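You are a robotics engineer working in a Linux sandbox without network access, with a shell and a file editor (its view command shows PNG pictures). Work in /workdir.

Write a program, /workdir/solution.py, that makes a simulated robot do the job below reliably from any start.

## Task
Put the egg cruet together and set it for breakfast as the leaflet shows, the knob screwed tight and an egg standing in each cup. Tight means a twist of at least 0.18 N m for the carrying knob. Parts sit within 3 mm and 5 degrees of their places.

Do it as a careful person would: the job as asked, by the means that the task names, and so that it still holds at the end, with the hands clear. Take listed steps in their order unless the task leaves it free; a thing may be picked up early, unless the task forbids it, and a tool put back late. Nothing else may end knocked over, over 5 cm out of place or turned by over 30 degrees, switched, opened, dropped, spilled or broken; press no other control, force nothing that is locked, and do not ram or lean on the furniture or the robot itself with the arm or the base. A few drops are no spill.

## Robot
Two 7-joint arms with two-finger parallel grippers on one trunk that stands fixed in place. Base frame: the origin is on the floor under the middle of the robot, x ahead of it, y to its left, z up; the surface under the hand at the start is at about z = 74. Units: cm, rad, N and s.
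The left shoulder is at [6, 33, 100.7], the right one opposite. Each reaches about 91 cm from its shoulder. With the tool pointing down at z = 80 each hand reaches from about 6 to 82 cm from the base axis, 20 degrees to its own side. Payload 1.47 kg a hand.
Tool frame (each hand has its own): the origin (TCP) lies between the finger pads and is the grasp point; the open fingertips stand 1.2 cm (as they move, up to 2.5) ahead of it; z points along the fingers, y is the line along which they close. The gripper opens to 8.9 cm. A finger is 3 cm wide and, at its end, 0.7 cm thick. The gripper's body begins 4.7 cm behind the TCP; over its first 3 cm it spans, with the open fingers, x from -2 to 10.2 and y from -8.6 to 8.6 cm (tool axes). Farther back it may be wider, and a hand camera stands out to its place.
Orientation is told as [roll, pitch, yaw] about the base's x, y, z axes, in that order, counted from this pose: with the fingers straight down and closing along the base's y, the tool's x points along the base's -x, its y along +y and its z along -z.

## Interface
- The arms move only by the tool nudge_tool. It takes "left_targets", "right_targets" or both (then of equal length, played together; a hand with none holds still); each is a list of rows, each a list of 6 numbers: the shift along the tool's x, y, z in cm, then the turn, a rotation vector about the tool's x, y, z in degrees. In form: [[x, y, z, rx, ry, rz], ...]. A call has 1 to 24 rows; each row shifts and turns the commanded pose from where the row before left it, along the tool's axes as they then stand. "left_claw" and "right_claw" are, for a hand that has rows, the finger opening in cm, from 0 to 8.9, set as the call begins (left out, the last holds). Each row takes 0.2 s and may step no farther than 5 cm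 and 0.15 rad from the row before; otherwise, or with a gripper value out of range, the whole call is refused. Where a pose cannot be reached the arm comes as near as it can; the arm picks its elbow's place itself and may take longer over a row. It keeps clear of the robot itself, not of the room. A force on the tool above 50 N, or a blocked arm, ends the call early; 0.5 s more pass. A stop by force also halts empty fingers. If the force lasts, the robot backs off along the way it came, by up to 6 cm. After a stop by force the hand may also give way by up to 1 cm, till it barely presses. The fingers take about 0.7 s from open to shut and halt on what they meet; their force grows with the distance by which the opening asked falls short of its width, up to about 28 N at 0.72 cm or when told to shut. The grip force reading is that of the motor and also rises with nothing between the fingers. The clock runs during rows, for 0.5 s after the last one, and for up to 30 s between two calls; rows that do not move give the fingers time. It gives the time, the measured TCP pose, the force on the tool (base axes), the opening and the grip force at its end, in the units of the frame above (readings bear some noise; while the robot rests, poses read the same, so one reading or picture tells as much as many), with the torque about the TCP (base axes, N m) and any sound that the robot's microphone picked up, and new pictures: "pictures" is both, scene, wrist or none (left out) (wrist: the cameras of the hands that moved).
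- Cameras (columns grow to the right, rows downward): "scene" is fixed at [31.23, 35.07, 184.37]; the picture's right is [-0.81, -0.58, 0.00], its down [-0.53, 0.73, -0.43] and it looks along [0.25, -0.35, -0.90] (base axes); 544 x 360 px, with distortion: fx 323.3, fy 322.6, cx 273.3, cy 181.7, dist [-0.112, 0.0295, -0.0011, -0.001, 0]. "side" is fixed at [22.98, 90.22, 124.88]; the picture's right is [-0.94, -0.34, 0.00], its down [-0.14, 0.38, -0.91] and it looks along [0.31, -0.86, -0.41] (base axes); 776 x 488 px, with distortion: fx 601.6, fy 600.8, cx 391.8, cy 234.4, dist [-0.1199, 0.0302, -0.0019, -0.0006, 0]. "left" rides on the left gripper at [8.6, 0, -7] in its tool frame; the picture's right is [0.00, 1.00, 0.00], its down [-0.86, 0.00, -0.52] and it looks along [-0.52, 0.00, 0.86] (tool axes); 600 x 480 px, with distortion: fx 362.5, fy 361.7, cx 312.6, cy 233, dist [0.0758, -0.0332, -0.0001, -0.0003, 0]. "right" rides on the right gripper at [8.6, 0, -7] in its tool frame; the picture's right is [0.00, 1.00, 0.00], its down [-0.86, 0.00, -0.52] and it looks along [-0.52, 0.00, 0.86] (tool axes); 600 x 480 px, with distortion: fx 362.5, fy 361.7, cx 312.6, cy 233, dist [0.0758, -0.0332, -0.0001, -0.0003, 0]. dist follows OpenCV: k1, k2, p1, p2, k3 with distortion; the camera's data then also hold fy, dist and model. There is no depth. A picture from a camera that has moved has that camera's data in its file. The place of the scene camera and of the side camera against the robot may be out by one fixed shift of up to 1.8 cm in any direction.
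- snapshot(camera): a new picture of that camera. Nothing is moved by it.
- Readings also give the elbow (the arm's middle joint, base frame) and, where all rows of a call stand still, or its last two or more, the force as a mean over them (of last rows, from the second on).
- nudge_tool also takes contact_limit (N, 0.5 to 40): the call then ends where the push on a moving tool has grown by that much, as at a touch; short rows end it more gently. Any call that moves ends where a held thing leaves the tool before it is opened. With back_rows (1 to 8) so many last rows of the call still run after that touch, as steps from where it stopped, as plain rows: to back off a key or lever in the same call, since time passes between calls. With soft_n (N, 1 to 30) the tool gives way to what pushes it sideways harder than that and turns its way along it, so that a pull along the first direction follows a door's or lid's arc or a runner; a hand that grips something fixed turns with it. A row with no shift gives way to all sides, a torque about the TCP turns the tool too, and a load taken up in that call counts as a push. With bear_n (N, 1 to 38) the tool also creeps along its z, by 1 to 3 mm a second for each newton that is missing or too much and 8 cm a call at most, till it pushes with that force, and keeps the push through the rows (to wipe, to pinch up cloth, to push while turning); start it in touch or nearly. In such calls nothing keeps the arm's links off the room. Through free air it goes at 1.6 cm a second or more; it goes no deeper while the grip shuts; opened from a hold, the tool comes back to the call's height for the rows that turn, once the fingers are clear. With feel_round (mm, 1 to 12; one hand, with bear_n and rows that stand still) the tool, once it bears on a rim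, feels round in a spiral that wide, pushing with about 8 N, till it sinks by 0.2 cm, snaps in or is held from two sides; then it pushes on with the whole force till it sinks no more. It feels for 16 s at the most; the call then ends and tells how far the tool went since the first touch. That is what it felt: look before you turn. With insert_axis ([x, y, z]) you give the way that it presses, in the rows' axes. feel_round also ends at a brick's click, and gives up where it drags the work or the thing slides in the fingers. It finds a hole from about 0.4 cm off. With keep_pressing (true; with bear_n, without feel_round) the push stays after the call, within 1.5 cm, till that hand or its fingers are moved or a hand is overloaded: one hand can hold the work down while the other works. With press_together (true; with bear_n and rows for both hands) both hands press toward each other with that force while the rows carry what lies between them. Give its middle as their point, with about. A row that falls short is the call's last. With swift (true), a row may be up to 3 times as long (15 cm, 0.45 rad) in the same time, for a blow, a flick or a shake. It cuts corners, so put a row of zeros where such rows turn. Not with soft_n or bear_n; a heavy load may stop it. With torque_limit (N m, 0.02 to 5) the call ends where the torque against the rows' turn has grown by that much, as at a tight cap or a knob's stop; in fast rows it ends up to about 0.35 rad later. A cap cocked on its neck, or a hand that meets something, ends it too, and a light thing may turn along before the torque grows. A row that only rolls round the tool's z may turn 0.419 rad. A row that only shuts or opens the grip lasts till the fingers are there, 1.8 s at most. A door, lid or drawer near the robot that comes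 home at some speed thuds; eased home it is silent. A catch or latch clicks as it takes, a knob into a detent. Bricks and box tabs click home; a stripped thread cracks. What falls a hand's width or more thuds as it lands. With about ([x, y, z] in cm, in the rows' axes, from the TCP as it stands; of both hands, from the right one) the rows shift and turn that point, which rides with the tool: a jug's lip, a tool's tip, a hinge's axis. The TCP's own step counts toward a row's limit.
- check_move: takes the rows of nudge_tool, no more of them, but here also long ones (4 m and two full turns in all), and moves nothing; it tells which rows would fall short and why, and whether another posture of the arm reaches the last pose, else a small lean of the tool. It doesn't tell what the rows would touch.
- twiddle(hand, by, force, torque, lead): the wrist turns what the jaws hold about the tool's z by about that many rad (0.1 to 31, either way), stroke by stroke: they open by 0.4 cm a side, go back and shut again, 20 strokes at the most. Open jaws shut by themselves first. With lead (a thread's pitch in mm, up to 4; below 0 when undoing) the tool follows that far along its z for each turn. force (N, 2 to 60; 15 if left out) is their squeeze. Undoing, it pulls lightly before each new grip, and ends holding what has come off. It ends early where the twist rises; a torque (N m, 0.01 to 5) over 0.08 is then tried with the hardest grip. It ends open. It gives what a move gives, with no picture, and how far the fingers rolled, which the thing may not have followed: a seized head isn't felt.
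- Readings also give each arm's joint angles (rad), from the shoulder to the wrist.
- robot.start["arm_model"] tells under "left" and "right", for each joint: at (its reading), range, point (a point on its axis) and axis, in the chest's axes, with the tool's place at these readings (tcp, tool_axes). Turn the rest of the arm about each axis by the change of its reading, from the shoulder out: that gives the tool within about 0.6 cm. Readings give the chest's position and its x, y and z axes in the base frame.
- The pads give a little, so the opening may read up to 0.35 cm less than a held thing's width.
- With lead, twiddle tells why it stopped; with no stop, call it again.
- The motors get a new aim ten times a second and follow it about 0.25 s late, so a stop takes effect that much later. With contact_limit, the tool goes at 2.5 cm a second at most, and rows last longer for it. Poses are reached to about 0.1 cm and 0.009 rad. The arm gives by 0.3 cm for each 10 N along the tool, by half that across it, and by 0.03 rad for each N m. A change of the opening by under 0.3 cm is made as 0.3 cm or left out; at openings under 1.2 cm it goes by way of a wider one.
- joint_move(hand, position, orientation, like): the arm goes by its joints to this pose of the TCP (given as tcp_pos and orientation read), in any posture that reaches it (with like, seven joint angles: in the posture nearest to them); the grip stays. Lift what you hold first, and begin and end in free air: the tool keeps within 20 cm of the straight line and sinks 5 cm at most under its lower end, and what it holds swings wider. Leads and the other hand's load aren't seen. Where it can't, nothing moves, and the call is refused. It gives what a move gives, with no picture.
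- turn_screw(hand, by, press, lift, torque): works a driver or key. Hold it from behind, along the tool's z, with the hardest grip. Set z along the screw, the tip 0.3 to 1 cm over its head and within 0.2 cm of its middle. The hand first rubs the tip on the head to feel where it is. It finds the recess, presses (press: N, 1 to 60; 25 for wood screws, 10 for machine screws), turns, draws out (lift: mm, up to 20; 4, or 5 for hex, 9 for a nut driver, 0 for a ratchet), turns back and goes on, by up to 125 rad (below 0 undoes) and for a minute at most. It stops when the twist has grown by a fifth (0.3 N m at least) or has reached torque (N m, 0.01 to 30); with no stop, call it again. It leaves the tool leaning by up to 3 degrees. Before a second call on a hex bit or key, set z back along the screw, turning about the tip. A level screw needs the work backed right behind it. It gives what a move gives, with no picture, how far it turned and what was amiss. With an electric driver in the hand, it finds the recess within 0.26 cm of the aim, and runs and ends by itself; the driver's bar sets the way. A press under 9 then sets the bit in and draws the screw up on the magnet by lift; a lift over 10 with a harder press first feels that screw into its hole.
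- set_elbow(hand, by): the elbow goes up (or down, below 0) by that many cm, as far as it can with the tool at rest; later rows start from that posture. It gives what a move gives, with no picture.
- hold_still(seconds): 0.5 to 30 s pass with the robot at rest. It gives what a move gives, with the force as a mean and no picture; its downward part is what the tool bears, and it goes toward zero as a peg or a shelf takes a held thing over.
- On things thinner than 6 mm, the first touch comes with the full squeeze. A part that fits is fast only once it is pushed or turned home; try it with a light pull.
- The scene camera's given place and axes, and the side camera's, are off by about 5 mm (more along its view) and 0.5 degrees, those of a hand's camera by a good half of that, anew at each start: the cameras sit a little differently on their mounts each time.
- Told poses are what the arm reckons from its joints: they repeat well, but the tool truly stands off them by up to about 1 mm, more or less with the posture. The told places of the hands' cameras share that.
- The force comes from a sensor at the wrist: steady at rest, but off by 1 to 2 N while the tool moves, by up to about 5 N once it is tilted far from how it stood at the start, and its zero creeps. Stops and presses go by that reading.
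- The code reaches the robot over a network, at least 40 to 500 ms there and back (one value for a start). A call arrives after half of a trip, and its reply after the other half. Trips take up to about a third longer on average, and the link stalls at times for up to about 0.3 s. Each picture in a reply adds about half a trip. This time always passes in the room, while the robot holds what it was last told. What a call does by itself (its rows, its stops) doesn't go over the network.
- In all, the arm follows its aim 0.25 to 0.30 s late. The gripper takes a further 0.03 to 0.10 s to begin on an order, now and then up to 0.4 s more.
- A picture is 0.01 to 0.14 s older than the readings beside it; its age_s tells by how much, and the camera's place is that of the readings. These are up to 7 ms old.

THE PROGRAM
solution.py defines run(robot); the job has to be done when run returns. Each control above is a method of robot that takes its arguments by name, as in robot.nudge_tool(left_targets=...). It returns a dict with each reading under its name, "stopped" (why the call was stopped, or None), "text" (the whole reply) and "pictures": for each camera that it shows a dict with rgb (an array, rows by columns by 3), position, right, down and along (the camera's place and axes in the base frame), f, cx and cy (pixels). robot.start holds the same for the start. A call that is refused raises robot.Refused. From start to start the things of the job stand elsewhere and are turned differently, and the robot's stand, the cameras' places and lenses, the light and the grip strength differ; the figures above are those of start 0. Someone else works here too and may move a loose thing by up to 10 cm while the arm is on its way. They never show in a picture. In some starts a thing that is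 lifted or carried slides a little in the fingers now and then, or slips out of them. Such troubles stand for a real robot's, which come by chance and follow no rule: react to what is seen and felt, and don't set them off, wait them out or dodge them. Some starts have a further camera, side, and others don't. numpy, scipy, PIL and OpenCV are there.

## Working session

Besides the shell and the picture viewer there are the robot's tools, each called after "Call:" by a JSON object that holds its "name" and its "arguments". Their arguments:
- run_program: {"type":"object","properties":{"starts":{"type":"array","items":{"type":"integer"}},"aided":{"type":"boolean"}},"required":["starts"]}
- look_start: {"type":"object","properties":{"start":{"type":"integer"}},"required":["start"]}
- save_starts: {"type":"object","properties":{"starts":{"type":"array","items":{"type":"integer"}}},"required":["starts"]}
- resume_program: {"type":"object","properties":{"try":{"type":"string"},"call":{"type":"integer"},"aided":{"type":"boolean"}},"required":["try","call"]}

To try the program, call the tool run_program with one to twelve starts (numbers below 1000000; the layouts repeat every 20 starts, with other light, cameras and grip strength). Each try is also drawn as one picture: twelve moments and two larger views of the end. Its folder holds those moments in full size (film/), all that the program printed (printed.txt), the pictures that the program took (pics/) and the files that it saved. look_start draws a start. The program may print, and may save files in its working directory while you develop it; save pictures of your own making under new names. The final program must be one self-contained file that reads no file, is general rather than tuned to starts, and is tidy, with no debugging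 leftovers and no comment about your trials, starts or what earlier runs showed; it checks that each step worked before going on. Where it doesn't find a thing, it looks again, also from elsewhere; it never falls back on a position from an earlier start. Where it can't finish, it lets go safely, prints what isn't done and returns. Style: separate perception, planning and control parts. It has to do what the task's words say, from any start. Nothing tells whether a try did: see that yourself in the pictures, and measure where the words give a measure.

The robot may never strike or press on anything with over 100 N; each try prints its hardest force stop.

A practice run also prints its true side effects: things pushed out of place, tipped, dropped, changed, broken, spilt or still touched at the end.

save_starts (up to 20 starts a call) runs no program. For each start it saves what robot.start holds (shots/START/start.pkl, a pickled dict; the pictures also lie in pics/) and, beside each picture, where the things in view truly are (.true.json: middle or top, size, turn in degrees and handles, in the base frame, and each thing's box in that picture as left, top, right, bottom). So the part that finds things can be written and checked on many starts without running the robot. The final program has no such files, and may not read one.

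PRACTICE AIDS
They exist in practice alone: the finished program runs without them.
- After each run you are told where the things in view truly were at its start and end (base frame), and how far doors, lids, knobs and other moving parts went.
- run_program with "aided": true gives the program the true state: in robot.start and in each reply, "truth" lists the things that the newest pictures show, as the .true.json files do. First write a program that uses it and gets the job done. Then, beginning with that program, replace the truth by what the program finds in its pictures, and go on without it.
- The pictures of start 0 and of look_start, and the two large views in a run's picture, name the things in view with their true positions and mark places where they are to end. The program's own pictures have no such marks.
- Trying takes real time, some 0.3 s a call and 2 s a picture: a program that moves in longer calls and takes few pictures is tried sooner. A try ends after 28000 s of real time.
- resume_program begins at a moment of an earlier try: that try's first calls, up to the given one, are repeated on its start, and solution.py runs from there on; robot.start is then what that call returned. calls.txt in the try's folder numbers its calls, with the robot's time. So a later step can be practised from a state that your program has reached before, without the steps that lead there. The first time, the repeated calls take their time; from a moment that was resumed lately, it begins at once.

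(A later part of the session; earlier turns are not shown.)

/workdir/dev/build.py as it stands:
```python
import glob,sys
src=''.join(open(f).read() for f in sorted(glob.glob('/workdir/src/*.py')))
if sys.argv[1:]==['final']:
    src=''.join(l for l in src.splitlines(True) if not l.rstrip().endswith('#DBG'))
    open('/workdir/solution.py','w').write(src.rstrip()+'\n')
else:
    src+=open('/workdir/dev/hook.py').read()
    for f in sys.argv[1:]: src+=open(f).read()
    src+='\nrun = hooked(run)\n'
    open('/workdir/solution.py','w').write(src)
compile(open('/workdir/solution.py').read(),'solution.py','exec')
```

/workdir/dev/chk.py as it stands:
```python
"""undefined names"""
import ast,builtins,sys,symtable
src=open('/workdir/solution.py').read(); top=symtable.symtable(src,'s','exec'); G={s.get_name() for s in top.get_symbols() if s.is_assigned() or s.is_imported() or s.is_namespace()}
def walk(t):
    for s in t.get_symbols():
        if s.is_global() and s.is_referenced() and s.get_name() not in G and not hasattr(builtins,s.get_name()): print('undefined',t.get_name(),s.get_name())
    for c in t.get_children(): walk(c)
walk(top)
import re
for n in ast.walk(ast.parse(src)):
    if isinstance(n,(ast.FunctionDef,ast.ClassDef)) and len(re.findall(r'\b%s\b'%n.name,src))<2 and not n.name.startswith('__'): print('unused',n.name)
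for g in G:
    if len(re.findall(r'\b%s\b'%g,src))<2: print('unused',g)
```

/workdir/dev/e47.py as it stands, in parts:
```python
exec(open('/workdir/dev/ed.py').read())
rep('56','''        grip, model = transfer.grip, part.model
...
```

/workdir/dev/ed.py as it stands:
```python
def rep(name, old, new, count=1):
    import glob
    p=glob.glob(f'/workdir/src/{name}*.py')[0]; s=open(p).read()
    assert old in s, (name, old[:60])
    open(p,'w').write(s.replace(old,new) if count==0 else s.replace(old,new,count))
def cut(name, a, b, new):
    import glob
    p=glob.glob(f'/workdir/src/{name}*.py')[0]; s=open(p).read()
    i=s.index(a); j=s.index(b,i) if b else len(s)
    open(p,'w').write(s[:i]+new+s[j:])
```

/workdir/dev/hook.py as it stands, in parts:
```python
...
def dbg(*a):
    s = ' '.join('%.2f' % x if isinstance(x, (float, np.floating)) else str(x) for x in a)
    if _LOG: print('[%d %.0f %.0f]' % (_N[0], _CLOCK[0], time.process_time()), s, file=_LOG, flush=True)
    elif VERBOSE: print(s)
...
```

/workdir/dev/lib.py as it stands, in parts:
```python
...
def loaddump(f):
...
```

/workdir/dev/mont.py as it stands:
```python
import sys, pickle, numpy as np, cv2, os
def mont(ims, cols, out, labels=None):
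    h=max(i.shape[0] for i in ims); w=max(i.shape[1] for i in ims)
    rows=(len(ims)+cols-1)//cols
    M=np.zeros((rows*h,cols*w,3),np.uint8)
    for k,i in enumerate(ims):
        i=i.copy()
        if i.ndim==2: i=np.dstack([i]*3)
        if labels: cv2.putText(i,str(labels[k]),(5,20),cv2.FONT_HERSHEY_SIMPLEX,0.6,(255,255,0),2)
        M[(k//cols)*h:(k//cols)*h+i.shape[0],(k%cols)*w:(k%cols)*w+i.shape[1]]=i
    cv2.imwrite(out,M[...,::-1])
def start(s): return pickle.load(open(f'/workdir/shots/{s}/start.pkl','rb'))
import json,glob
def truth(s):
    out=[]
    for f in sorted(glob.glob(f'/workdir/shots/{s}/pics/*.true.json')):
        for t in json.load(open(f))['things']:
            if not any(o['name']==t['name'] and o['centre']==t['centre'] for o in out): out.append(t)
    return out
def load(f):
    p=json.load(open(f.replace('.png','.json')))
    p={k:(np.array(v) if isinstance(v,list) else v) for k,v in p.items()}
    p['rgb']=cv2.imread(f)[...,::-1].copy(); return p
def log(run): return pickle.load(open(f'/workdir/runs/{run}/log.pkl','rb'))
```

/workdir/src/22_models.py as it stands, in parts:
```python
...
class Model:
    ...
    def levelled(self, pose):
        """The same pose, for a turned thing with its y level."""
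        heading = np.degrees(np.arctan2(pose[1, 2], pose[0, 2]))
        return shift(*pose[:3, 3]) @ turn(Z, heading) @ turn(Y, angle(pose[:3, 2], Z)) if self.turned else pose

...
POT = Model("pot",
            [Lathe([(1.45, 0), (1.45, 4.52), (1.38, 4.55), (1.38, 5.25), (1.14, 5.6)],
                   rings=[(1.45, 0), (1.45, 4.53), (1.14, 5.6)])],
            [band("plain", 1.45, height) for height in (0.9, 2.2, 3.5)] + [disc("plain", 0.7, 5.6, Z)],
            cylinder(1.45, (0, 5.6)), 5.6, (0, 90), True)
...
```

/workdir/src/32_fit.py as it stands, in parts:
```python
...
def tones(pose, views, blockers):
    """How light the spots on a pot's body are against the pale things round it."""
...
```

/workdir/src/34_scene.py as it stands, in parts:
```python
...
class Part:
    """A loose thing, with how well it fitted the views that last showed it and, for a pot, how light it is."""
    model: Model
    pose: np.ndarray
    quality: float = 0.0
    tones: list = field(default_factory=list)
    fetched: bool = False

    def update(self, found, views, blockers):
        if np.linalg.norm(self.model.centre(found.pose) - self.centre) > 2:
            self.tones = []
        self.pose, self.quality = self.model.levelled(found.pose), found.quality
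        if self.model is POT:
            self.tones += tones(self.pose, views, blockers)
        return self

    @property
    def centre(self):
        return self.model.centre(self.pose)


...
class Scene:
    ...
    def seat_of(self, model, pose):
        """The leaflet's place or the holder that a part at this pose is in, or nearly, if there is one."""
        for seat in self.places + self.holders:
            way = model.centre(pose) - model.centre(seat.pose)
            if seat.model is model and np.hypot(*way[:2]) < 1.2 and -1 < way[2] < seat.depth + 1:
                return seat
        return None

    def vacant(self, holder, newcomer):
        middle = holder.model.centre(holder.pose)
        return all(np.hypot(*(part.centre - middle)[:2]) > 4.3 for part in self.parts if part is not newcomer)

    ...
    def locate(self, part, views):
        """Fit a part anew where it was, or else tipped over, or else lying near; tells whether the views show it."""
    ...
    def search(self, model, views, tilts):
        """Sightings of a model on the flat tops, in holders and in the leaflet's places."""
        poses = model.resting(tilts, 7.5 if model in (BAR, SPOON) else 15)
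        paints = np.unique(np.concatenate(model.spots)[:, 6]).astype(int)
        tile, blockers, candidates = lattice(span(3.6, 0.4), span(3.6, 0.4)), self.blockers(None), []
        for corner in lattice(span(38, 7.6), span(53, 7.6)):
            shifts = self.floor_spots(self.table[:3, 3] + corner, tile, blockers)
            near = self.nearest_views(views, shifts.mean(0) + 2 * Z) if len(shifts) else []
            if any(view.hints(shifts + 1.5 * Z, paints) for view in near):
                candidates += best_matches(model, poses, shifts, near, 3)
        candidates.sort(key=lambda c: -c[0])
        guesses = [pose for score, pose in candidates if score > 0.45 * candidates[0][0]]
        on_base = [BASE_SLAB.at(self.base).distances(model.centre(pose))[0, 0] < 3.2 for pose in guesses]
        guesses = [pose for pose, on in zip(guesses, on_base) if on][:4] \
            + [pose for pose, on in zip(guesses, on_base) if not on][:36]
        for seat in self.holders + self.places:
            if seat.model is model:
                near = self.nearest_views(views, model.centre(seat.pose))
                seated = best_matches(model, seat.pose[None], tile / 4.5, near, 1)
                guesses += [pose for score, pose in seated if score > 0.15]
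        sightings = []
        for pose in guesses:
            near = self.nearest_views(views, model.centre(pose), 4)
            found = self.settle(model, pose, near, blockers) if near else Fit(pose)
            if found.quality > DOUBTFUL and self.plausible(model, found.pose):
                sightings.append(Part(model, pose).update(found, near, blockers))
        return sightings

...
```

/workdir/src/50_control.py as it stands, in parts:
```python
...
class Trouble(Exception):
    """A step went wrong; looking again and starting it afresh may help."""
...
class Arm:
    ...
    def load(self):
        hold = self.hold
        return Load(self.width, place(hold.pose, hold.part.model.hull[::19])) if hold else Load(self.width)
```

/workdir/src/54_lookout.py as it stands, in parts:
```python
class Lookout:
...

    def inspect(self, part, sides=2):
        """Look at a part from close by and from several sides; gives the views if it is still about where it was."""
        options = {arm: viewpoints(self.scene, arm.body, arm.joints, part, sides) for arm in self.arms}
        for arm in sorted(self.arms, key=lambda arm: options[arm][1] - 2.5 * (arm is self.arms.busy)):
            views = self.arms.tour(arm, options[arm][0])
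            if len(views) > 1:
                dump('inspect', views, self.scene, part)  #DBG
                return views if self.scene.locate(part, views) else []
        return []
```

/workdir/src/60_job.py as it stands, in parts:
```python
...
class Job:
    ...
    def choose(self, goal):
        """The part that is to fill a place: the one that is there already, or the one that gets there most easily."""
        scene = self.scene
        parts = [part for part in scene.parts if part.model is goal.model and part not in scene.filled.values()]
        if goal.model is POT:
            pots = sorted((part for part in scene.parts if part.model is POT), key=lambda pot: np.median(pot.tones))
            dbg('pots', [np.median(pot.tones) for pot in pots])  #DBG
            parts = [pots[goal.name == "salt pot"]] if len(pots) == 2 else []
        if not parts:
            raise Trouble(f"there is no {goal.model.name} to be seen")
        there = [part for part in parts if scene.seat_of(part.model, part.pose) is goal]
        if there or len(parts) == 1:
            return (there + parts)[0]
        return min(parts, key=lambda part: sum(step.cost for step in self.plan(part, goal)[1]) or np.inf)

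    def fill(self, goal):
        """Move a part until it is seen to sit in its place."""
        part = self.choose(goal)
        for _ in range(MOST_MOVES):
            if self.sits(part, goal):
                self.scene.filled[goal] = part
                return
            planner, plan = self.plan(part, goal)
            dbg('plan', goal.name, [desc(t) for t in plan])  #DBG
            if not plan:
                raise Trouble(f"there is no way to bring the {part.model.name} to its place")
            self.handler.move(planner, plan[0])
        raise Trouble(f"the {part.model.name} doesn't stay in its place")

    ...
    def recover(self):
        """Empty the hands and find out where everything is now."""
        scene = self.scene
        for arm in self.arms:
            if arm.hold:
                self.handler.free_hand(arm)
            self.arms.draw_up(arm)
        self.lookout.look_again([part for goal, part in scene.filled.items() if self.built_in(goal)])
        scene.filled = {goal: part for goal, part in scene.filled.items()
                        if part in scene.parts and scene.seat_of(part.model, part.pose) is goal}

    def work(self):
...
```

```bash
cd /workdir; cat src/30_view.py; W=200 dev/lg 025_start98 0 80 | head -30;  grep "found" runs/025_start98/log.txt | sed 's/  */ /g' | cut -c1-150
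```

```text
# ======================================================================================
# Perception
# ======================================================================================

DIRECTIONS = 8


def ramp(values, low, high):
    return np.clip((values - low) / (high - low), 0, 1)


class View:
    """An undistorted picture, the pose of its camera and what is known to block its sight."""

    def __init__(self, picture, mount=np.eye(4), offset=np.zeros(3)):
        axes = np.column_stack([picture["right"], picture["down"], picture["along"]])
        self.told = frame(Rotation.from_matrix(axes).as_matrix(), picture["position"] + offset)
        self.pose = self.told @ mount
        self.focal = np.array([picture["f"], picture.get("fy", picture["f"])])
        self.centre = np.array([picture["cx"], picture["cy"]])
        lens = np.array([[self.focal[0], 0, self.centre[0]], [0, self.focal[1], self.centre[1]], [0, 0, 1]])
        raw = np.asarray(picture["rgb"], np.float32)
        self.size = np.array(raw.shape[1::-1])
        maps = cv2.initUndistortRectifyMap(lens, np.array(picture.get("dist", np.zeros(5))), None, lens,
                                           tuple(self.size), cv2.CV_32FC1)
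        self.image = cv2.GaussianBlur(cv2.remap(raw, *maps, cv2.INTER_CUBIC, borderMode=cv2.BORDER_REPLICATE),
                                      (0, 0), 0.8)
        self.valid = np.all([(m > 3) & (m < limit - 4) for m, limit in zip(maps, self.size)], 0)
        self.valid[[0, -1]] = self.valid[:, [0, -1]] = False
        self.hand = NOTHING

    @property
    def eye(self):
        return self.pose[:3, 3]

    def project(self, points):
        """Pixels and depths of world points."""
        local = (points - self.eye) @ self.pose[:3, :3]
        depth = np.maximum(local[..., 2], 1e-3)
        return local[..., :2] / depth[..., None] * self.focal + self.centre, depth

    def pixel_size(self, point):
        return np.linalg.norm(point - self.eye) / self.focal[0]

    def lookup(self, image, pixels):
        columns, rows = np.moveaxis(np.clip(np.rint(pixels), 0, self.size - 1).astype(int), -1, 0)
        return image[rows, columns]

    def sees(self, points, blockers=NOTHING):
        pixels, depth = self.project(points)
        return (depth > 1) & self.lookup(self.valid, pixels) & ~(self.hand + blockers).block(points, self.eye)

    @cached_property
    def grain(self):
        """Per pixel, the direction across the edge as a doubled-angle phasor as long as the contrast."""
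        dx, dy = (cv2.Sobel(self.image, cv2.CV_32F, *order, scale=1 / 8) for order in ((1, 0), (0, 1)))
        real, imaginary = (cv2.blur(cv2.transform(part, np.full((1, 3), 1 / 3, np.float32)), (3, 3))
                           for part in (dx * dx - dy * dy, 2 * dx * dy))
        return ((real + 1j * imaginary) / np.maximum(np.hypot(real, imaginary), 1e-6) ** 0.5).astype(np.complex64)

    @cached_property
    def cues(self):
        """Maps, from 0 to 255, of edges in each direction and of each paint."""
        contrast, bearing = np.abs(self.grain) ** 2, np.angle(self.grain)
        strength = contrast / (contrast + 10)
        edges = [strength * ramp(np.cos(bearing - np.float32(2 * np.pi * k / DIRECTIONS)), 0.45, 0.9)
                 for k in range(DIRECTIONS)]
        edges = [cv2.blur(cv2.dilate(edge, np.ones((3, 3))), (3, 3)) for edge in edges]
        return (255 * np.array(edges + self.paints()) * self.valid).astype(np.uint8)

    @cached_property
    def white(self):
        """The colour that pale grey things have in this picture."""
        sample = self.image[::6, ::6].reshape(-1, 3) + 1
        neutral = sample[sample.max(1) < 1.5 * sample.min(1)]
        return np.median(neutral[neutral.sum(1) >= np.percentile(neutral.sum(1), 70)], axis=0)

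    def paints(self):
        red, green, blue = np.moveaxis((self.image + 4) / (self.white + 4), 2, 0)
        warmth, redness, light = np.log(red / blue), np.log(red / green), (red + green + blue) / 3
        plain = 1 - ramp(np.abs(warmth), 0.3, 0.5)
        maps = {"tan": ramp(warmth, 0.35, 0.6) * ramp(redness, 0.12, 0.22),
                "brown": ramp(warmth, 0.3, 0.55) * ramp(redness, 0.25, 0.4),
                "yellow": ramp(np.log(green / blue), 0.4, 0.7) * (1 - ramp(redness, 0.25, 0.35)),
                "blue": ramp(-warmth, 0.3, 0.6),
                "white": plain * ramp(light, 0.25, 0.5),
                "dark": plain * (1 - ramp(light, 0.5, 0.7)),
                "plain": plain}
        return [maps[name] for name in PAINTS]

    def hints(self, points, paints):
        """Whether there are edges among the points, in several directions, and one of the paints."""
        columns, rows = np.rint(self.project(points)[0]).clip(0, self.size - 1).astype(int).T
        cues = self.cues[:, rows, columns] > 128
        return cues[:DIRECTIONS].any(1).sum() > 3 and cues[DIRECTIONS + paints].any()

    def find_edges(self, pixels, normals, reach):
        """For each pixel, the offset along its normal to the likeliest edge, and how surely it is one."""
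        offsets = np.arange(-reach - 1, reach + 1.01, 0.5)
        line = pixels[:, None] + offsets[:, None] * normals[:, None]
        aside = normals[:, None, ::-1] * [1.5, -1.5]
        profile = sum(cv2.remap(self.image, (line + k * aside).astype(np.float32), None, cv2.INTER_LINEAR,
                                borderMode=cv2.BORDER_REPLICATE) for k in (-1, 0, 1)) / 3
        contrast = np.linalg.norm(profile[:, 2:] - profile[:, :-2], axis=2) / np.sqrt(3)
        before, middle, after = contrast[:, :-2], contrast[:, 1:-1], contrast[:, 2:]
        offsets = offsets[2:-2]
        merit = np.sqrt(middle) * np.exp(-0.7 * (offsets / reach) ** 2) * (middle >= before) * (middle > after)
        rows, best = np.arange(len(pixels)), merit.argmax(1)
        before, middle, after = before[rows, best], middle[rows, best], after[rows, best]
        between = np.clip(0.25 * (before - after) / np.minimum(before - 2 * middle + after, -1e-6), -0.5, 0.5)
        found = offsets[best] + between
        grain = self.lookup(self.grain, pixels + found[:, None] * normals)
        agreement = np.cos(np.angle(grain) - 2 * np.arctan2(normals[:, 1], normals[:, 0]))
        return found, middle ** 2 / (middle ** 2 + 6) * ramp(agreement, 0.3, 0.85) * (merit.max(1) > 0)


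25 calib left 6 [-0.19 0.01 0.09] [-0.01 0.03 0.03] [58.44 -2.57 75.66] [-0.06 0.04 -0.18]
58 calib right 6 [0.04 0.11 -0.55] [-0.22 0.14 0.17] [58.44 -2.56 75.69] [-0.1 0.03 -0.1]
72 table [60.44 -2.57 73.96] [60.22 -2.49 73.99] 0.85 1.00
72 teabox [28.02 46.41] 9.45 0.70 0.92
79 locate column [50.74 21.16 77.26] t0 h101 q 0.73 0.93 2.0 ERR [0.04 -0.04 -0.04] tt 0
79 plan column ['L:0.0+0.0+0.2(t0>0)']
[72 112 7] found spoon bar [70.14 30.73 75.3 ] t0 h84 q 0.89 ERR [ 0.04 -0.07 -0.1 ] truth tilt 0
[72 112 9] found spoon [ 68.95 -34.07 80.48] t1 h-164 q 0.75 ERR [ 0.05 -0.07 -0.22] truth tilt 0
[72 112 9] found spoon [ 68.94 -29.6 80.49] t1 h-168 q 0.71 ERR [ 0.04 -0.1 -0.21] truth tilt 0
[72 112 9] found spoon [ 68.91 -20.6 80.3 ] t0 h-162 q 0.69 ERR [ 0.01 -0.1 -0.4 ] truth tilt 0
[72 112 9] found spoon [ 68.9 -25.06 80.48] t1 h-134 q 0.68 ERR [-0. -0.06 -0.22] truth tilt 0
[72 112 10] found egg [ 61.32 -39.88 77.58] t0 h163 q 0.98 ERR [ 0.02 -0.08 -0.12] truth tilt 0
[72 112 10] found egg [ 69.51 -40.19 77.58] t1 h135 q 0.94 ERR [ 0.01 -0.09 -0.12] truth tilt 0
[72 112 10] found egg [ 43.99 -18.46 76.85] t1 h-37 q 0.93 ERR [-0.01 -0.06 0.05] truth tilt 0
[72 112 10] found egg [ 42.47 -28.08 76.86] t1 h11 q 0.91 ERR [-0.03 -0.08 0.06] truth tilt 0
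[72 112 13] found cup [60.15 39.71 77. ] t0 h-139 q 0.70 ERR [ 0.05 -0.09 -0.1 ] truth tilt 0
[72 112 13] found cup [59.5 30.03 77.01] t0 h145 q 0.69 ERR [-0. -0.07 -0.09] truth tilt 0
[72 112 13] found cup [52.71 35.93 77.01] t0 h-35 q 0.68 ERR [ 0.11 -0.07 -0.09] truth tilt 0
[72 112 13] found cup [62.45 20.49 77. ] t0 h-79 q 0.65 ERR [ 0.05 -0.11 -0.1 ] truth tilt 0
[72 112 15] found column [50.72 21.12 77.25] t0 h117 q 0.69 ERR [ 0.02 -0.08 -0.05] truth tilt 0
[72 112 19] found pot [ 72.45 -30.48 77.56] t0 h-131 q 0.73 ERR [ 0.05 -0.08 -0.14] truth tilt 0
[72 112 19] found pot [ 58.45 -33.67 77.55] t0 h162 q 0.54 ERR [ 0.05 -0.07 -0.15] truth tilt 0
[72 112 23] found knob [55.45 16.08 76.17] t85 h-37 q 0.60 
[145 273 33] REFUSED joint_move it found no way there; nothing moved [ 28.5 -6.9 106.1] [ 1.53 0.26 0.05 1.84 -1.07 1.87 2.25] from [ 1.41 0.86 -0.02 
```

```bash
cd /workdir; for r in runs/0[12]*; do [ -f $r/log.txt ] && grep -h "] pots" $r/log.txt | sed 's/np.float..(\([0-9a-z.]\{1,4\}\)[0-9]*)/\1/g; s/.*pots //' | tr '\n' ' ' | sed "s|^\(.\)|${r#runs/} \1|; s/$/\n/"; done | grep . | cut -c1-120
cat > dev/t40.py <<'E'
exec(open('/workdir/dev/lib.py').read())
VERBOSE=False
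rows=[]
for f in sorted(glob.glob('/workdir/runs/02[2-5]*/d*_inspect.pkl')):
    d=pickle.load(open(f,'rb'))
    if d['part'][0]!='pot': continue
    views,sc,part,d=loaddump(f); sc.parts.append(part)
    if sc.locate(part,views): rows.append((np.median(part.tones) if part.tones else np.nan,len(part.tones),f[14:-12]))
rows.sort()
print(len(rows)); print(np.round([r[0] for r in rows],2)); print(sorted(r[1] for r in rows)[:20])
E
time python dev/t40.py
```

```text
018_start1 [0.11, 0.86] [0.11, 0.87] 
018_start14 [0.13, 0.84] [0.13, 0.89] 
018_start3 [0.09, 0.60] [0.09, 0.61] 
018_start4 [0.31, 0.88] [0.31, 0.87] 
018_start6 [0.13, 0.75] [0.13, 0.83] 
019_start11 [0.35, 0.98] [0.35, 1.05] 
019_start16 [0.32, 1.02] [0.32, 1.00] 
019_start17 [0.27, 0.93] [0.27, 0.85] 
019_start7 [0.15, 0.54] [0.15, 0.54] 
020_start10 [0.29, 0.58] [0.29, 0.65] 
020_start12 [0.08, 0.86] [0.08, 0.84] 
020_start19 [0.12, 1.03] [0.12, 1.02] [0.09, 1.02] 
020_start5 [0.20, 0.77] [0.20, 0.99] 
020_start8 [0.23, 0.64] [0.23, 0.73] 
020_start9 [0.11, 0.92] [0.11, 0.88] 
021_start12 [0.08, 0.87] [0.08, 0.86] 
021_start40 [0.10, 0.84] [0.10, 0.83] 
021_start42 [0.24, 1.02] [0.24, 0.99] 
021_start53 [0.11, 0.97] [0.11, 0.96] 
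021_start58 [0.11, 0.45] [0.11, 0.57] 
022_start60 [0.09, 0.74] [0.09, 0.79] 
022_start62 [0.23, 1.05] [0.23, 1.01] 
022_start69 [0.11, 0.62] [0.11, 0.71] 
022_start73 [0.11, 0.97] [0.11, 0.96] 
022_start75 [0.23, 0.94] [0.23, 0.94] 
023_start61 [0.13, 0.86] [0.13, 0.91] 
023_start63 [0.11, 0.65] [0.11, 0.70] [0.10, 0.70] 
023_start64 [0.29, 0.89] [0.29, 0.85] 
023_start66 [0.12, 0.71] [0.12, 0.75] 
023_start70 [0.30, 0.42] [0.30, 0.68] 
023_start71 [0.28, 0.88] [0.28, 0.90] 
024_start83 [0.10, 0.73] [0.10, 0.85] 
024_start85 [0.20, 0.73] [0.20, 0.83] 
024_start87 [0.17, 0.61] [0.17, 0.70] 
024_start94 [0.11, 0.76] [0.11, 0.80] 
024_start96 [0.29, 1.04] [0.29, 1.03] [0.28, 1.03] 
024_start97 [0.30, 1.02] [0.30, 0.97] 
025_start84 [0.28, 0.77] [0.28, 0.80] 
025_start88 [0.23, 0.62] [0.23, 0.70] 
025_start89 [0.13, 0.81] [0.13, 0.82] 
025_start92 [0.11, 1.21] [0.11, 0.91] 
025_start98 [0.70, nan] [0.16, 0.70] 
025_start99 [0.13, 1.08] [0.13, 1.08] 
113
[0.07 0.08 0.09 0.09 0.09 0.09 0.09 0.11 0.11 0.12 0.12 0.12 0.12 0.13 0.13 0.13 0.14 0.14 0.15 0.15 0.15 0.15 0.15 0.16 0.16 0.16 0.16 0.16 0.16 0.16 0.16 0.16 0.16 0.17 0.17 0.18 0.18 0.18 0.18
 0.18 0.19 0.19 0.2  0.2  0.21 0.21 0.23 0.24 0.24 0.25 0.25 0.26 0.26 0.26 0.27 0.28 0.28 0.3  0.3  0.3  0.32 0.34 0.57 0.68 0.69 0.71 0.72 0.75 0.75 0.76 0.76 0.77 0.78 0.78 0.78 0.8  0.8  0.8
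 0.8  0.81 0.81 0.82 0.82 0.83 0.84 0.86 0.86 0.87 0.87 0.88 0.88 0.89 0.92 0.92 0.92 0.96 0.96 0.97 0.97 0.98 0.99 1.   1.   1.01 1.03 1.04 1.09 1.09 1.1  1.12 1.14 1.17 1.19]
[9, 11, 11, 11, 12, 13, 13, 13, 14, 14, 15, 15, 16, 16, 17, 17, 18, 18, 18, 18]
real	0m25.509s
user	0m24.781s
sys	0m1.261s
```

```bash
cd /workdir; cat > dev/e48.py <<'E'
exec(open('/workdir/dev/ed.py').read())
rep('34','''    """A loose thing, with how well it fitted the views that last showed it and, for a pot, how light it is."""''',
'''    """A loose thing, with how well it fitted the views that last showed it and, for a pot, its tones from close by."""''')
rep('34','''            self.tones += tones(self.pose, views, blockers)
        return self
''','''            self.tones += tones(self.pose, views, blockers)
''')
rep('34','''Part(model, pose).update(found, near, blockers)''','''Part(model, model.levelled(found.pose), found.quality)''')
rep('34','''    def vacant(self, holder, newcomer):''','''    def reopen_places(self):
        """A place counts as filled only while its part is in it."""
        self.filled = {goal: part for goal, part in self.filled.items()
                       if part in self.parts and self.seat_of(part.model, part.pose) is goal}

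    def vacant(self, holder, newcomer):''')
rep('54','''    def inspect(self, part, sides=2):''','''    def tell_pots_apart(self):
        """The salt pot and the pepper pot, which is the darker one when both are seen from close by."""
        pots = [part for part in self.scene.parts if part.model is POT]
        for pot in pots:
            if len(pot.tones) < 8:
                self.inspect(pot)
        dbg('pots', [np.median(pot.tones) for pot in pots])  #DBG
        if len(pots) < 2 or not all(pot.tones for pot in pots):
            raise Trouble("the two pots aren't both to be seen")
        return dict(zip(("pepper pot", "salt pot"), sorted(pots, key=lambda pot: np.median(pot.tones))))

    def inspect(self, part, sides=2):''')
cut('60','''        scene = self.scene
        parts = [part for part in scene.parts if part.model is goal.model and part not in''','''        if not parts:
''','''        if goal.model is POT:
            return self.lookout.tell_pots_apart()[goal.name]
        scene = self.scene
        parts = [part for part in scene.parts if part.model is goal.model and part not in scene.filled.values()]
''')
rep('60','''                self.scene.filled[goal] = part
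                return
''','''                self.scene.filled[goal] = part
                self.scene.reopen_places()
                return
''')
rep('60','''        scene.filled = {goal: part for goal, part in scene.filled.items()
                        if part in scene.parts and scene.seat_of(part.model, part.pose) is goal}
''','''        scene.reopen_places()
''')
E
python dev/e48.py; cd dev; python build.py; python chk.py; cd ..; grep -h "closed spoon [0-9]" runs/025*/log.txt | sed 's/.*closed spoon//; s/  */ /g' | cut -c1-60; grep -h "] closed" runs/025*/log.txt | grep -v "closed spoon [0-9]" | python -c "
import sys,re
for l in sys.stdin:
    v=[float(x) for x in re.findall(r'-?\d+\.\d*',l[l.index('closed'):])]
    if max(map(abs,v[1:4]))>2.5: print(re.sub(' +',' ',l.strip()))"; python dev/sm.py 025 92 99 89 | cut -c1-330 | grep -E "start|!!|<"
```

```text
unused sys
unused _PICS
unused _NAMES
unused _D
 0.44 [ 0.22 -0.59 -0.31] [ 0.01 -0.01 -0.04]
 0.44 [-0.4 0.65 -1.98] [ 0.06 -0.05 -0.04]
 0.44 [ 0.26 -1. -0.32] [-0. -0.05 0.02]
 0.44 [-1.29 1.58 -1.66] [-0.01 0.01 -0.14]
 0.44 [-0.12 -0.98 -0.82] [ 0.01 -0.04 -0.04]
 0.44 [ 0.4 -0.7 -0.11] [-0. -0.01 -0. ]
 0.44 [ 0.1 -0.67 -1.71] [ 0.01 -0.03 -0.04]
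 0.44 [-0.01 0.7 -0.21] [-0. 0.02 -0.02]
 0.44 [ 0.06 -0.7 -0.11] [-0. -0.02 -0.02]
 0.44 [-0.21 -0.88 -1.32] [ 0. -0.02 -0.07]
 0.44 [ 0.21 -0.49 -0.61] [-0. 0. -0.04]
 0.44 [-0.1 0.28 -1.01] [ 0. 0.02 -0.1 ]
 0.45 [ 0.27 0.5 -1.9 ] [ 0.02 0.04 -0.09]
 0.45 [-0.36 0.57 -1.26] [-0.01 0.02 -0.05]
 0.45 [-0.08 -0.88 -1.12] [ 0.01 -0.05 -0.05]
 0.45 [-0.64 1.47 -1.17] [-0.09 0.05 -0.13]
 0.44 [ 0.06 -0.27 -1.71] [ 0.01 0. -0.04]
 0.44 [-0.12 -0.28 -1.1 ] [-0. -0.02 -0.03]
 0.44 [ 0.01 -0.4 -0.01] [-0. -0.01 -0.09]
 0.44 [ 0.5 0.11 -0. ] [-0. 0.01 -0.01]
 0.44 [ 0.04 0.18 -2.02] [ 0.01 0.01 -0.07]
 0.48 [-0.23 1.3 -0.37] [ 0.01 0.04 -0.02]
 0.65 [ 0.44 1.03 -0.01] [-0.03 -0.04 -0. ]
 0.44 [-0.41 0.9 -0.93] [-0.09 0.08 -0.05]
=== start 89 
  cup 2@211: L0>0 !!@217 the cup slipped out of the fingers; <gone []> L0>0 l-0.12 d(0.07,0.1) 
=== start 92 
  cup 2@216: L8>8 SLID@228(0.29,1) <way down cup 2 [68.17 6.19 77.13] t0 h-179 0.69> l0.01 d(0.07,0.0) 
  egg 4@427: R16>2@t88 !!@436 the egg slipped out of the fingers; <gone []> R19>13@t88 l0.02 R50>45@t0 SLID@548(0.23,0) l0.48 R6>0 l0.02 d(0.09,1.0) 
=== start 99 
  cup 2@245: L7>7 l-0.09 d(0.00,0.0) !!@275 the cup is not where it was; <gone [('cup', '[60.38 20.94 76.99] t0 h-80')]> 
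```

Call:
{"name": "run_program", "arguments": {"starts": [118,100,101,102,106,110]}}

```text
start 118: the program ran to its end; ended at 1425 s after 652 calls; force stops 0; side effects: none; picture: runs/026_start118/film.png
truly, at the start (base frame, cm): wooden column middle [50.7, 21.2, 77.3], turned 5.0 degrees; spoon bar middle [70.1, 30.8, 75.4], turned -91.0 degrees; egg cup middle [52.6, 36.0, 77.1], turned -91.0 degrees; boiled egg middle [42.5, -28.0, 76.8], turned -81.0 degrees; egg cup middle [62.4, 20.6, 77.1], turned 76.0 degrees; boiled egg middle [44.0, -18.4, 76.8], turned -33.0 degrees; egg cup middle [60.1, 39.8, 77.1], turned 37.0 degrees; boiled egg middle [61.3, -39.8, 77.7], turned -166.0 degrees; egg cup middle [59.5, 30.1, 77.1], turned 3.0 degrees; boiled egg middle [69.5, -40.1, 77.7], turned -5.0 degrees; egg spoon middle [68.9, -20.5, 80.7], turned -90.0 degrees; egg spoon middle [68.9, -25.0, 80.7], turned -90.0 degrees; egg spoon middle [68.9, -29.5, 80.7], turned -90.0 degrees; egg spoon middle [68.9, -34.0, 80.7], turned -90.0 degrees; salt pot middle [72.4, -30.4, 77.7], turned 175.0 degrees; pepper pot middle [58.4, -33.6, 77.7], turned 63.0 degrees
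truly, at the end (base frame, cm): wooden column middle [58.3, -2.5, 78.1], turned 15.0 degrees; spoon bar middle [58.3, -2.5, 81.1], turned -90.0 degrees; egg cup middle [53.7, 1.1, 77.1], turned -110.0 degrees; boiled egg middle [53.7, 1.1, 79.7], turned -92.0 degrees; egg cup middle [53.7, -6.1, 77.1], turned -97.0 degrees; boiled egg middle [63.0, -6.1, 79.7], turned -57.0 degrees; egg cup middle [63.1, 1.2, 77.1], turned 42.0 degrees; boiled egg middle [63.1, 1.2, 79.7], turned -145.0 degrees; egg cup middle [63.0, -6.1, 77.1], turned 172.0 degrees; boiled egg middle [53.7, -6.1, 79.7], turned 43.0 degrees; egg spoon middle [58.4, -5.8, 80.7], turned -90.0 degrees; egg spoon middle [58.4, -8.3, 80.7], turned -90.0 degrees; egg spoon middle [58.3, 0.7, 80.7], turned -90.0 degrees; egg spoon middle [58.3, 3.1, 80.7], turned 91.0 degrees; salt pot middle [58.4, 6.6, 77.7], turned -127.0 degrees; pepper pot middle [58.3, -11.5, 77.7], turned 0.0 degrees
the cruet is put together and set

start 100: the program ran to its end; ended at 1451 s after 688 calls; force stops 0; side effects: none; picture: runs/026_start100/film.png
truly, at the start (base frame, cm): wooden column middle [42.5, 23.5, 76.4], turned 20.0 degrees; spoon bar middle [76.3, 34.1, 75.4], turned -91.0 degrees; egg cup middle [60.5, 43.8, 77.1], turned 67.0 degrees; boiled egg middle [51.4, -15.0, 76.8], turned 69.0 degrees; egg cup middle [66.2, 29.8, 77.1], turned 142.0 degrees; boiled egg middle [48.1, -34.1, 76.8], turned 81.0 degrees; egg cup middle [67.4, 39.3, 77.1], turned -91.0 degrees; boiled egg middle [65.9, -16.0, 77.9], turned -90.0 degrees; egg cup middle [56.7, 19.5, 77.1], turned 77.0 degrees; boiled egg middle [74.2, -44.5, 76.2], turned 63.0 degrees; egg spoon middle [74.4, -14.5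, 80.7], turned -90.0 degrees; egg spoon middle [74.4, -19.0, 80.7], turned -90.0 degrees; egg spoon middle [74.4, -23.5, 80.7], turned -90.0 degrees; egg spoon middle [74.4, -28.0, 80.7], turned -90.0 degrees; salt pot middle [68.1, -34.3, 77.7], turned -20.0 degrees; pepper pot middle [62.3, -23.5, 77.7], turned 13.0 degrees
truly, at the end (base frame, cm): wooden column middle [63.3, 2.5, 78.1], turned 131.0 degrees; spoon bar middle [63.4, 2.6, 81.1], turned 90.0 degrees; egg cup middle [68.2, 6.1, 77.1], turned 59.0 degrees; boiled egg middle [68.1, -1.1, 79.7], turned -142.0 degrees; egg cup middle [58.8, -1.1, 77.1], turned -17.0 degrees; boiled egg middle [58.8, -1.1, 79.7], turned 92.0 degrees; egg cup middle [58.8, 6.1, 77.1], turned -112.0 degrees; boiled egg middle [68.2, 6.1, 79.7], turned -86.0 degrees; egg cup middle [68.1, -1.1, 77.1], turned 73.0 degrees; boiled egg middle [58.8, 6.2, 79.7], turned 74.0 degrees; egg spoon middle [63.4, 8.4, 80.7], turned -90.0 degrees; egg spoon middle [63.5, -3.3, 80.7], turned -90.0 degrees; egg spoon middle [63.4, 5.7, 80.7], turned -90.0 degrees; egg spoon middle [63.5, -0.5, 80.7], turned -90.0 degrees; salt pot middle [63.4, 11.6, 77.7], turned 57.0 degrees; pepper pot middle [63.4, -6.5, 77.7], turned -116.0 degrees
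the cruet is put together and set

start 101: the program ran to its end; ended at 1412 s after 687 calls; force stops 0; side effects: none; picture: runs/026_start101/film.png
truly, at the start (base frame, cm): wooden column middle [47.3, 27.9, 76.4], turned -55.0 degrees; spoon bar middle [77.8, 37.3, 75.4], turned 62.0 degrees; egg cup middle [59.4, 43.5, 77.1], turned -159.0 degrees; boiled egg middle [57.4, -17.0, 77.9], turned -90.0 degrees; egg cup middle [65.2, 20.6, 77.1], turned 151.0 degrees; boiled egg middle [48.6, -16.1, 76.8], turned 30.0 degrees; egg cup middle [66.4, 40.9, 77.1], turned -93.0 degrees; boiled egg middle [69.1, -17.7, 77.7], turned 171.0 degrees; egg cup middle [58.0, 31.5, 77.1], turned 134.0 degrees; boiled egg middle [75.9, -38.1, 77.7], turned 136.0 degrees; egg spoon middle [73.9, -15.5, 80.7], turned -90.0 degrees; egg spoon middle [73.9, -20.0, 80.7], turned -90.0 degrees; egg spoon middle [73.9, -24.5, 80.7], turned -90.0 degrees; egg spoon middle [73.9, -29.0, 80.7], turned -90.0 degrees; salt pot middle [57.3, -39.2, 77.7], turned 20.0 degrees; pepper pot middle [64.2, -35.2, 77.7], turned -132.0 degrees
truly, at the end (base frame, cm): wooden column middle [63.4, 2.5, 78.1], turned -53.0 degrees; spoon bar middle [63.4, 2.5, 81.1], turned -90.0 degrees; egg cup middle [68.2, 6.1, 77.1], turned -177.0 degrees; boiled egg middle [68.2, -1.2, 79.7], turned 63.0 degrees; egg cup middle [58.7, 6.2, 77.1], turned 142.0 degrees; boiled egg middle [68.2, 6.1, 79.7], turned -147.0 degrees; egg cup middle [68.2, -1.1, 77.1], turned -117.0 degrees; boiled egg middle [58.8, -1.0, 79.7], turned 160.0 degrees; egg cup middle [58.8, -1.0, 77.1], turned -44.0 degrees; boiled egg middle [58.8, 6.2, 79.7], turned 178.0 degrees; egg spoon middle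 [63.3, 8.4, 80.7], turned -91.0 degrees; egg spoon middle [63.3, -3.2, 80.7], turned -90.0 degrees; egg spoon middle [63.3, 5.8, 80.7], turned -91.0 degrees; egg spoon middle [63.3, -0.8, 80.7], turned -89.0 degrees; salt pot middle [63.4, 11.6, 77.7], turned 99.0 degrees; pepper pot middle [63.3, -6.4, 77.7], turned 145.0 degrees
the cruet is put together and set

start 102: the program ran to its end; ended at 1341 s after 644 calls; force stops 0; side effects: none; picture: runs/026_start102/film.png
truly, at the start (base frame, cm): wooden column middle [52.2, 20.8, 77.3], turned 111.0 degrees; spoon bar middle [72.4, 32.3, 75.4], turned 131.0 degrees; egg cup middle [52.8, 34.5, 77.1], turned -92.0 degrees; boiled egg middle [42.8, -16.3, 76.8], turned 109.0 degrees; egg cup middle [49.9, 14.9, 77.1], turned 74.0 degrees; boiled egg middle [44.7, -24.4, 76.8], turned 135.0 degrees; egg cup middle [61.3, 31.9, 77.1], turned -92.0 degrees; boiled egg middle [49.0, -41.8, 77.7], turned -99.0 degrees; egg cup middle [60.8, 16.8, 77.1], turned 1.0 degrees; boiled egg middle [56.4, -37.1, 77.7], turned 114.0 degrees; egg spoon middle [68.9, -20.5, 80.7], turned -90.0 degrees; egg spoon middle [68.9, -25.0, 80.7], turned -90.0 degrees; egg spoon middle [68.9, -29.5, 80.7], turned -90.0 degrees; egg spoon middle [68.9, -34.0, 80.7], turned -90.0 degrees; salt pot middle [64.3, -47.4, 75.4], turned -179.0 degrees; pepper pot middle [64.1, -19.3, 77.7], turned -24.0 degrees
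truly, at the end (base frame, cm): wooden column middle [58.4, -2.5, 78.1], turned 74.0 degrees; spoon bar middle [58.4, -2.5, 81.1], turned 90.0 degrees; egg cup middle [63.1, 1.1, 77.1], turned -93.0 degrees; boiled egg middle [53.7, 1.1, 79.7], turned 80.0 degrees; egg cup middle [63.2, -6.0, 77.1], turned 87.0 degrees; boiled egg middle [63.1, 1.1, 79.7], turned 142.0 degrees; egg cup middle [53.7, -6.1, 77.1], turned 89.0 degrees; boiled egg middle [53.7, -6.1, 79.7], turned -76.0 degrees; egg cup middle [53.7, 1.1, 77.1], turned 7.0 degrees; boiled egg middle [63.2, -6.0, 79.7], turned 124.0 degrees; egg spoon middle [58.5, -5.7, 80.7], turned -89.0 degrees; egg spoon middle [58.4, 0.6, 80.7], turned -90.0 degrees; egg spoon middle [58.6, -8.3, 80.7], turned -89.0 degrees; egg spoon middle [58.5, 3.2, 80.7], turned 91.0 degrees; salt pot middle [58.3, 6.5, 77.7], turned -116.0 degrees; pepper pot middle [58.5, -11.5, 77.7], turned -118.0 degrees
the cruet is put together and set

start 106: the program ran to its end; ended at 1705 s after 794 calls; force stops 0; side effects: none; picture: runs/026_start106/film.png
truly, at the start (base frame, cm): wooden column middle [48.9, 28.4, 75.2], turned -91.0 degrees; spoon bar middle [77.0, 40.5, 75.4], turned 37.0 degrees; egg cup middle [57.4, 45.0, 77.1], turned -90.0 degrees; boiled egg middle [49.3, -21.6, 76.8], turned 2.0 degrees; egg cup middle [64.8, 26.8, 77.1], turned -170.0 degrees; boiled egg middle [49.4, -5.4, 76.8], turned 118.0 degrees; egg cup middle [65.9, 45.0, 77.1], turned -90.0 degrees; boiled egg middle [63.8, -16.3, 77.7], turned 153.0 degrees; egg cup middle [65.9, 36.5, 77.1], turned -90.0 degrees; boiled egg middle [71.8, -20.2, 77.5], turned -97.0 degrees; egg spoon middle [75.7, -9.4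, 80.7], turned -92.0 degrees; egg spoon middle [75.6, -13.9, 80.7], turned -92.0 degrees; egg spoon middle [75.4, -18.4, 80.7], turned -92.0 degrees; egg spoon middle [75.2, -22.9, 80.7], turned -92.0 degrees; salt pot middle [64.7, -29.2, 77.7], turned -16.0 degrees; pepper pot middle [75.5, -31.9, 77.7], turned -137.0 degrees
truly, at the end (base frame, cm): wooden column middle [63.4, 7.5, 78.1], turned -46.0 degrees; spoon bar middle [63.4, 7.5, 81.1], turned -90.0 degrees; egg cup middle [68.1, 11.2, 77.1], turned -88.0 degrees; boiled egg middle [68.1, 3.9, 79.7], turned 152.0 degrees; egg cup middle [68.1, 3.9, 77.1], turned 180.0 degrees; boiled egg middle [58.8, 11.2, 79.7], turned 125.0 degrees; egg cup middle [58.6, 3.9, 77.1], turned 93.0 degrees; boiled egg middle [68.1, 11.2, 79.7], turned -153.0 degrees; egg cup middle [58.8, 11.2, 77.1], turned -104.0 degrees; boiled egg middle [58.7, 4.0, 79.7], turned -27.0 degrees; egg spoon middle [63.5, 13.3, 80.7], turned -90.0 degrees; egg spoon middle [63.4, 1.8, 80.7], turned -90.0 degrees; egg spoon middle [63.3, 10.7, 80.7], turned -91.0 degrees; egg spoon middle [63.3, 4.4, 80.7], turned -90.0 degrees; salt pot middle [63.4, 16.5, 77.7], turned -46.0 degrees; pepper pot middle [63.3, -1.5, 77.7], turned -90.0 degrees
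setback: the egg is no longer where it was
the cruet is put together and set

start 110: the program ran to its end; ended at 1750 s after 857 calls; force stops 0; side effects: none; picture: runs/026_start110/film.png
truly, at the start (base frame, cm): wooden column middle [40.7, 31.4, 76.4], turned -19.0 degrees; spoon bar middle [72.4, 48.6, 75.2], turned -88.0 degrees; egg cup middle [53.1, 57.5, 76.0], turned 172.0 degrees; boiled egg middle [41.4, -22.5, 76.2], turned 60.0 degrees; egg cup middle [54.1, 39.2, 77.1], turned -167.0 degrees; boiled egg middle [44.5, 1.9, 76.8], turned 179.0 degrees; egg cup middle [61.2, 45.2, 77.1], turned -168.0 degrees; boiled egg middle [60.3, -5.9, 77.7], turned 35.0 degrees; egg cup middle [62.0, 33.5, 77.1], turned 91.0 degrees; boiled egg middle [60.7, -18.1, 77.7], turned 178.0 degrees; egg spoon middle [65.2, -5.2, 80.7], turned -85.0 degrees; egg spoon middle [65.6, -9.6, 80.7], turned -85.0 degrees; egg spoon middle [66.0, -14.1, 80.7], turned -85.0 degrees; egg spoon middle [66.4, -18.6, 80.7], turned -85.0 degrees; salt pot middle [63.7, -24.3, 77.7], turned -37.0 degrees; pepper pot middle [64.3, -33.2, 75.4], turned -177.0 degrees
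truly, at the end (base frame, cm): wooden column middle [58.4, 12.5, 78.1], turned -18.0 degrees; spoon bar middle [58.4, 12.6, 81.1], turned 90.0 degrees; egg cup middle [53.7, 16.1, 77.1], turned 60.0 degrees; boiled egg middle [53.8, 8.9, 79.7], turned -93.0 degrees; egg cup middle [53.7, 8.9, 77.1], turned 25.0 degrees; boiled egg middle [63.1, 8.9, 79.7], turned -160.0 degrees; egg cup middle [63.1, 8.9, 77.1], turned -178.0 degrees; boiled egg middle [63.2, 16.1, 79.7], turned 48.0 degrees; egg cup middle [63.2, 16.1, 77.1], turned 84.0 degrees; boiled egg middle [53.8, 16.1, 79.7], turned -66.0 degrees; egg spoon middle [58.5, 15.7, 80.7], turned -90.0 degrees; egg spoon middle [58.4, 9.5, 80.7], turned 90.0 degrees; egg spoon middle [58.5, 6.6, 80.7], turned -90.0 degrees; egg spoon middle [58.5, 18.4, 80.7], turned 90.0 degrees; salt pot middle [58.4, 21.6, 77.7], turned 115.0 degrees; pepper pot middle [58.4, 3.5, 77.7], turned 42.0 degrees
setback: the egg is no longer where it was
setback: there is no clear way
the cruet is put together and set
```

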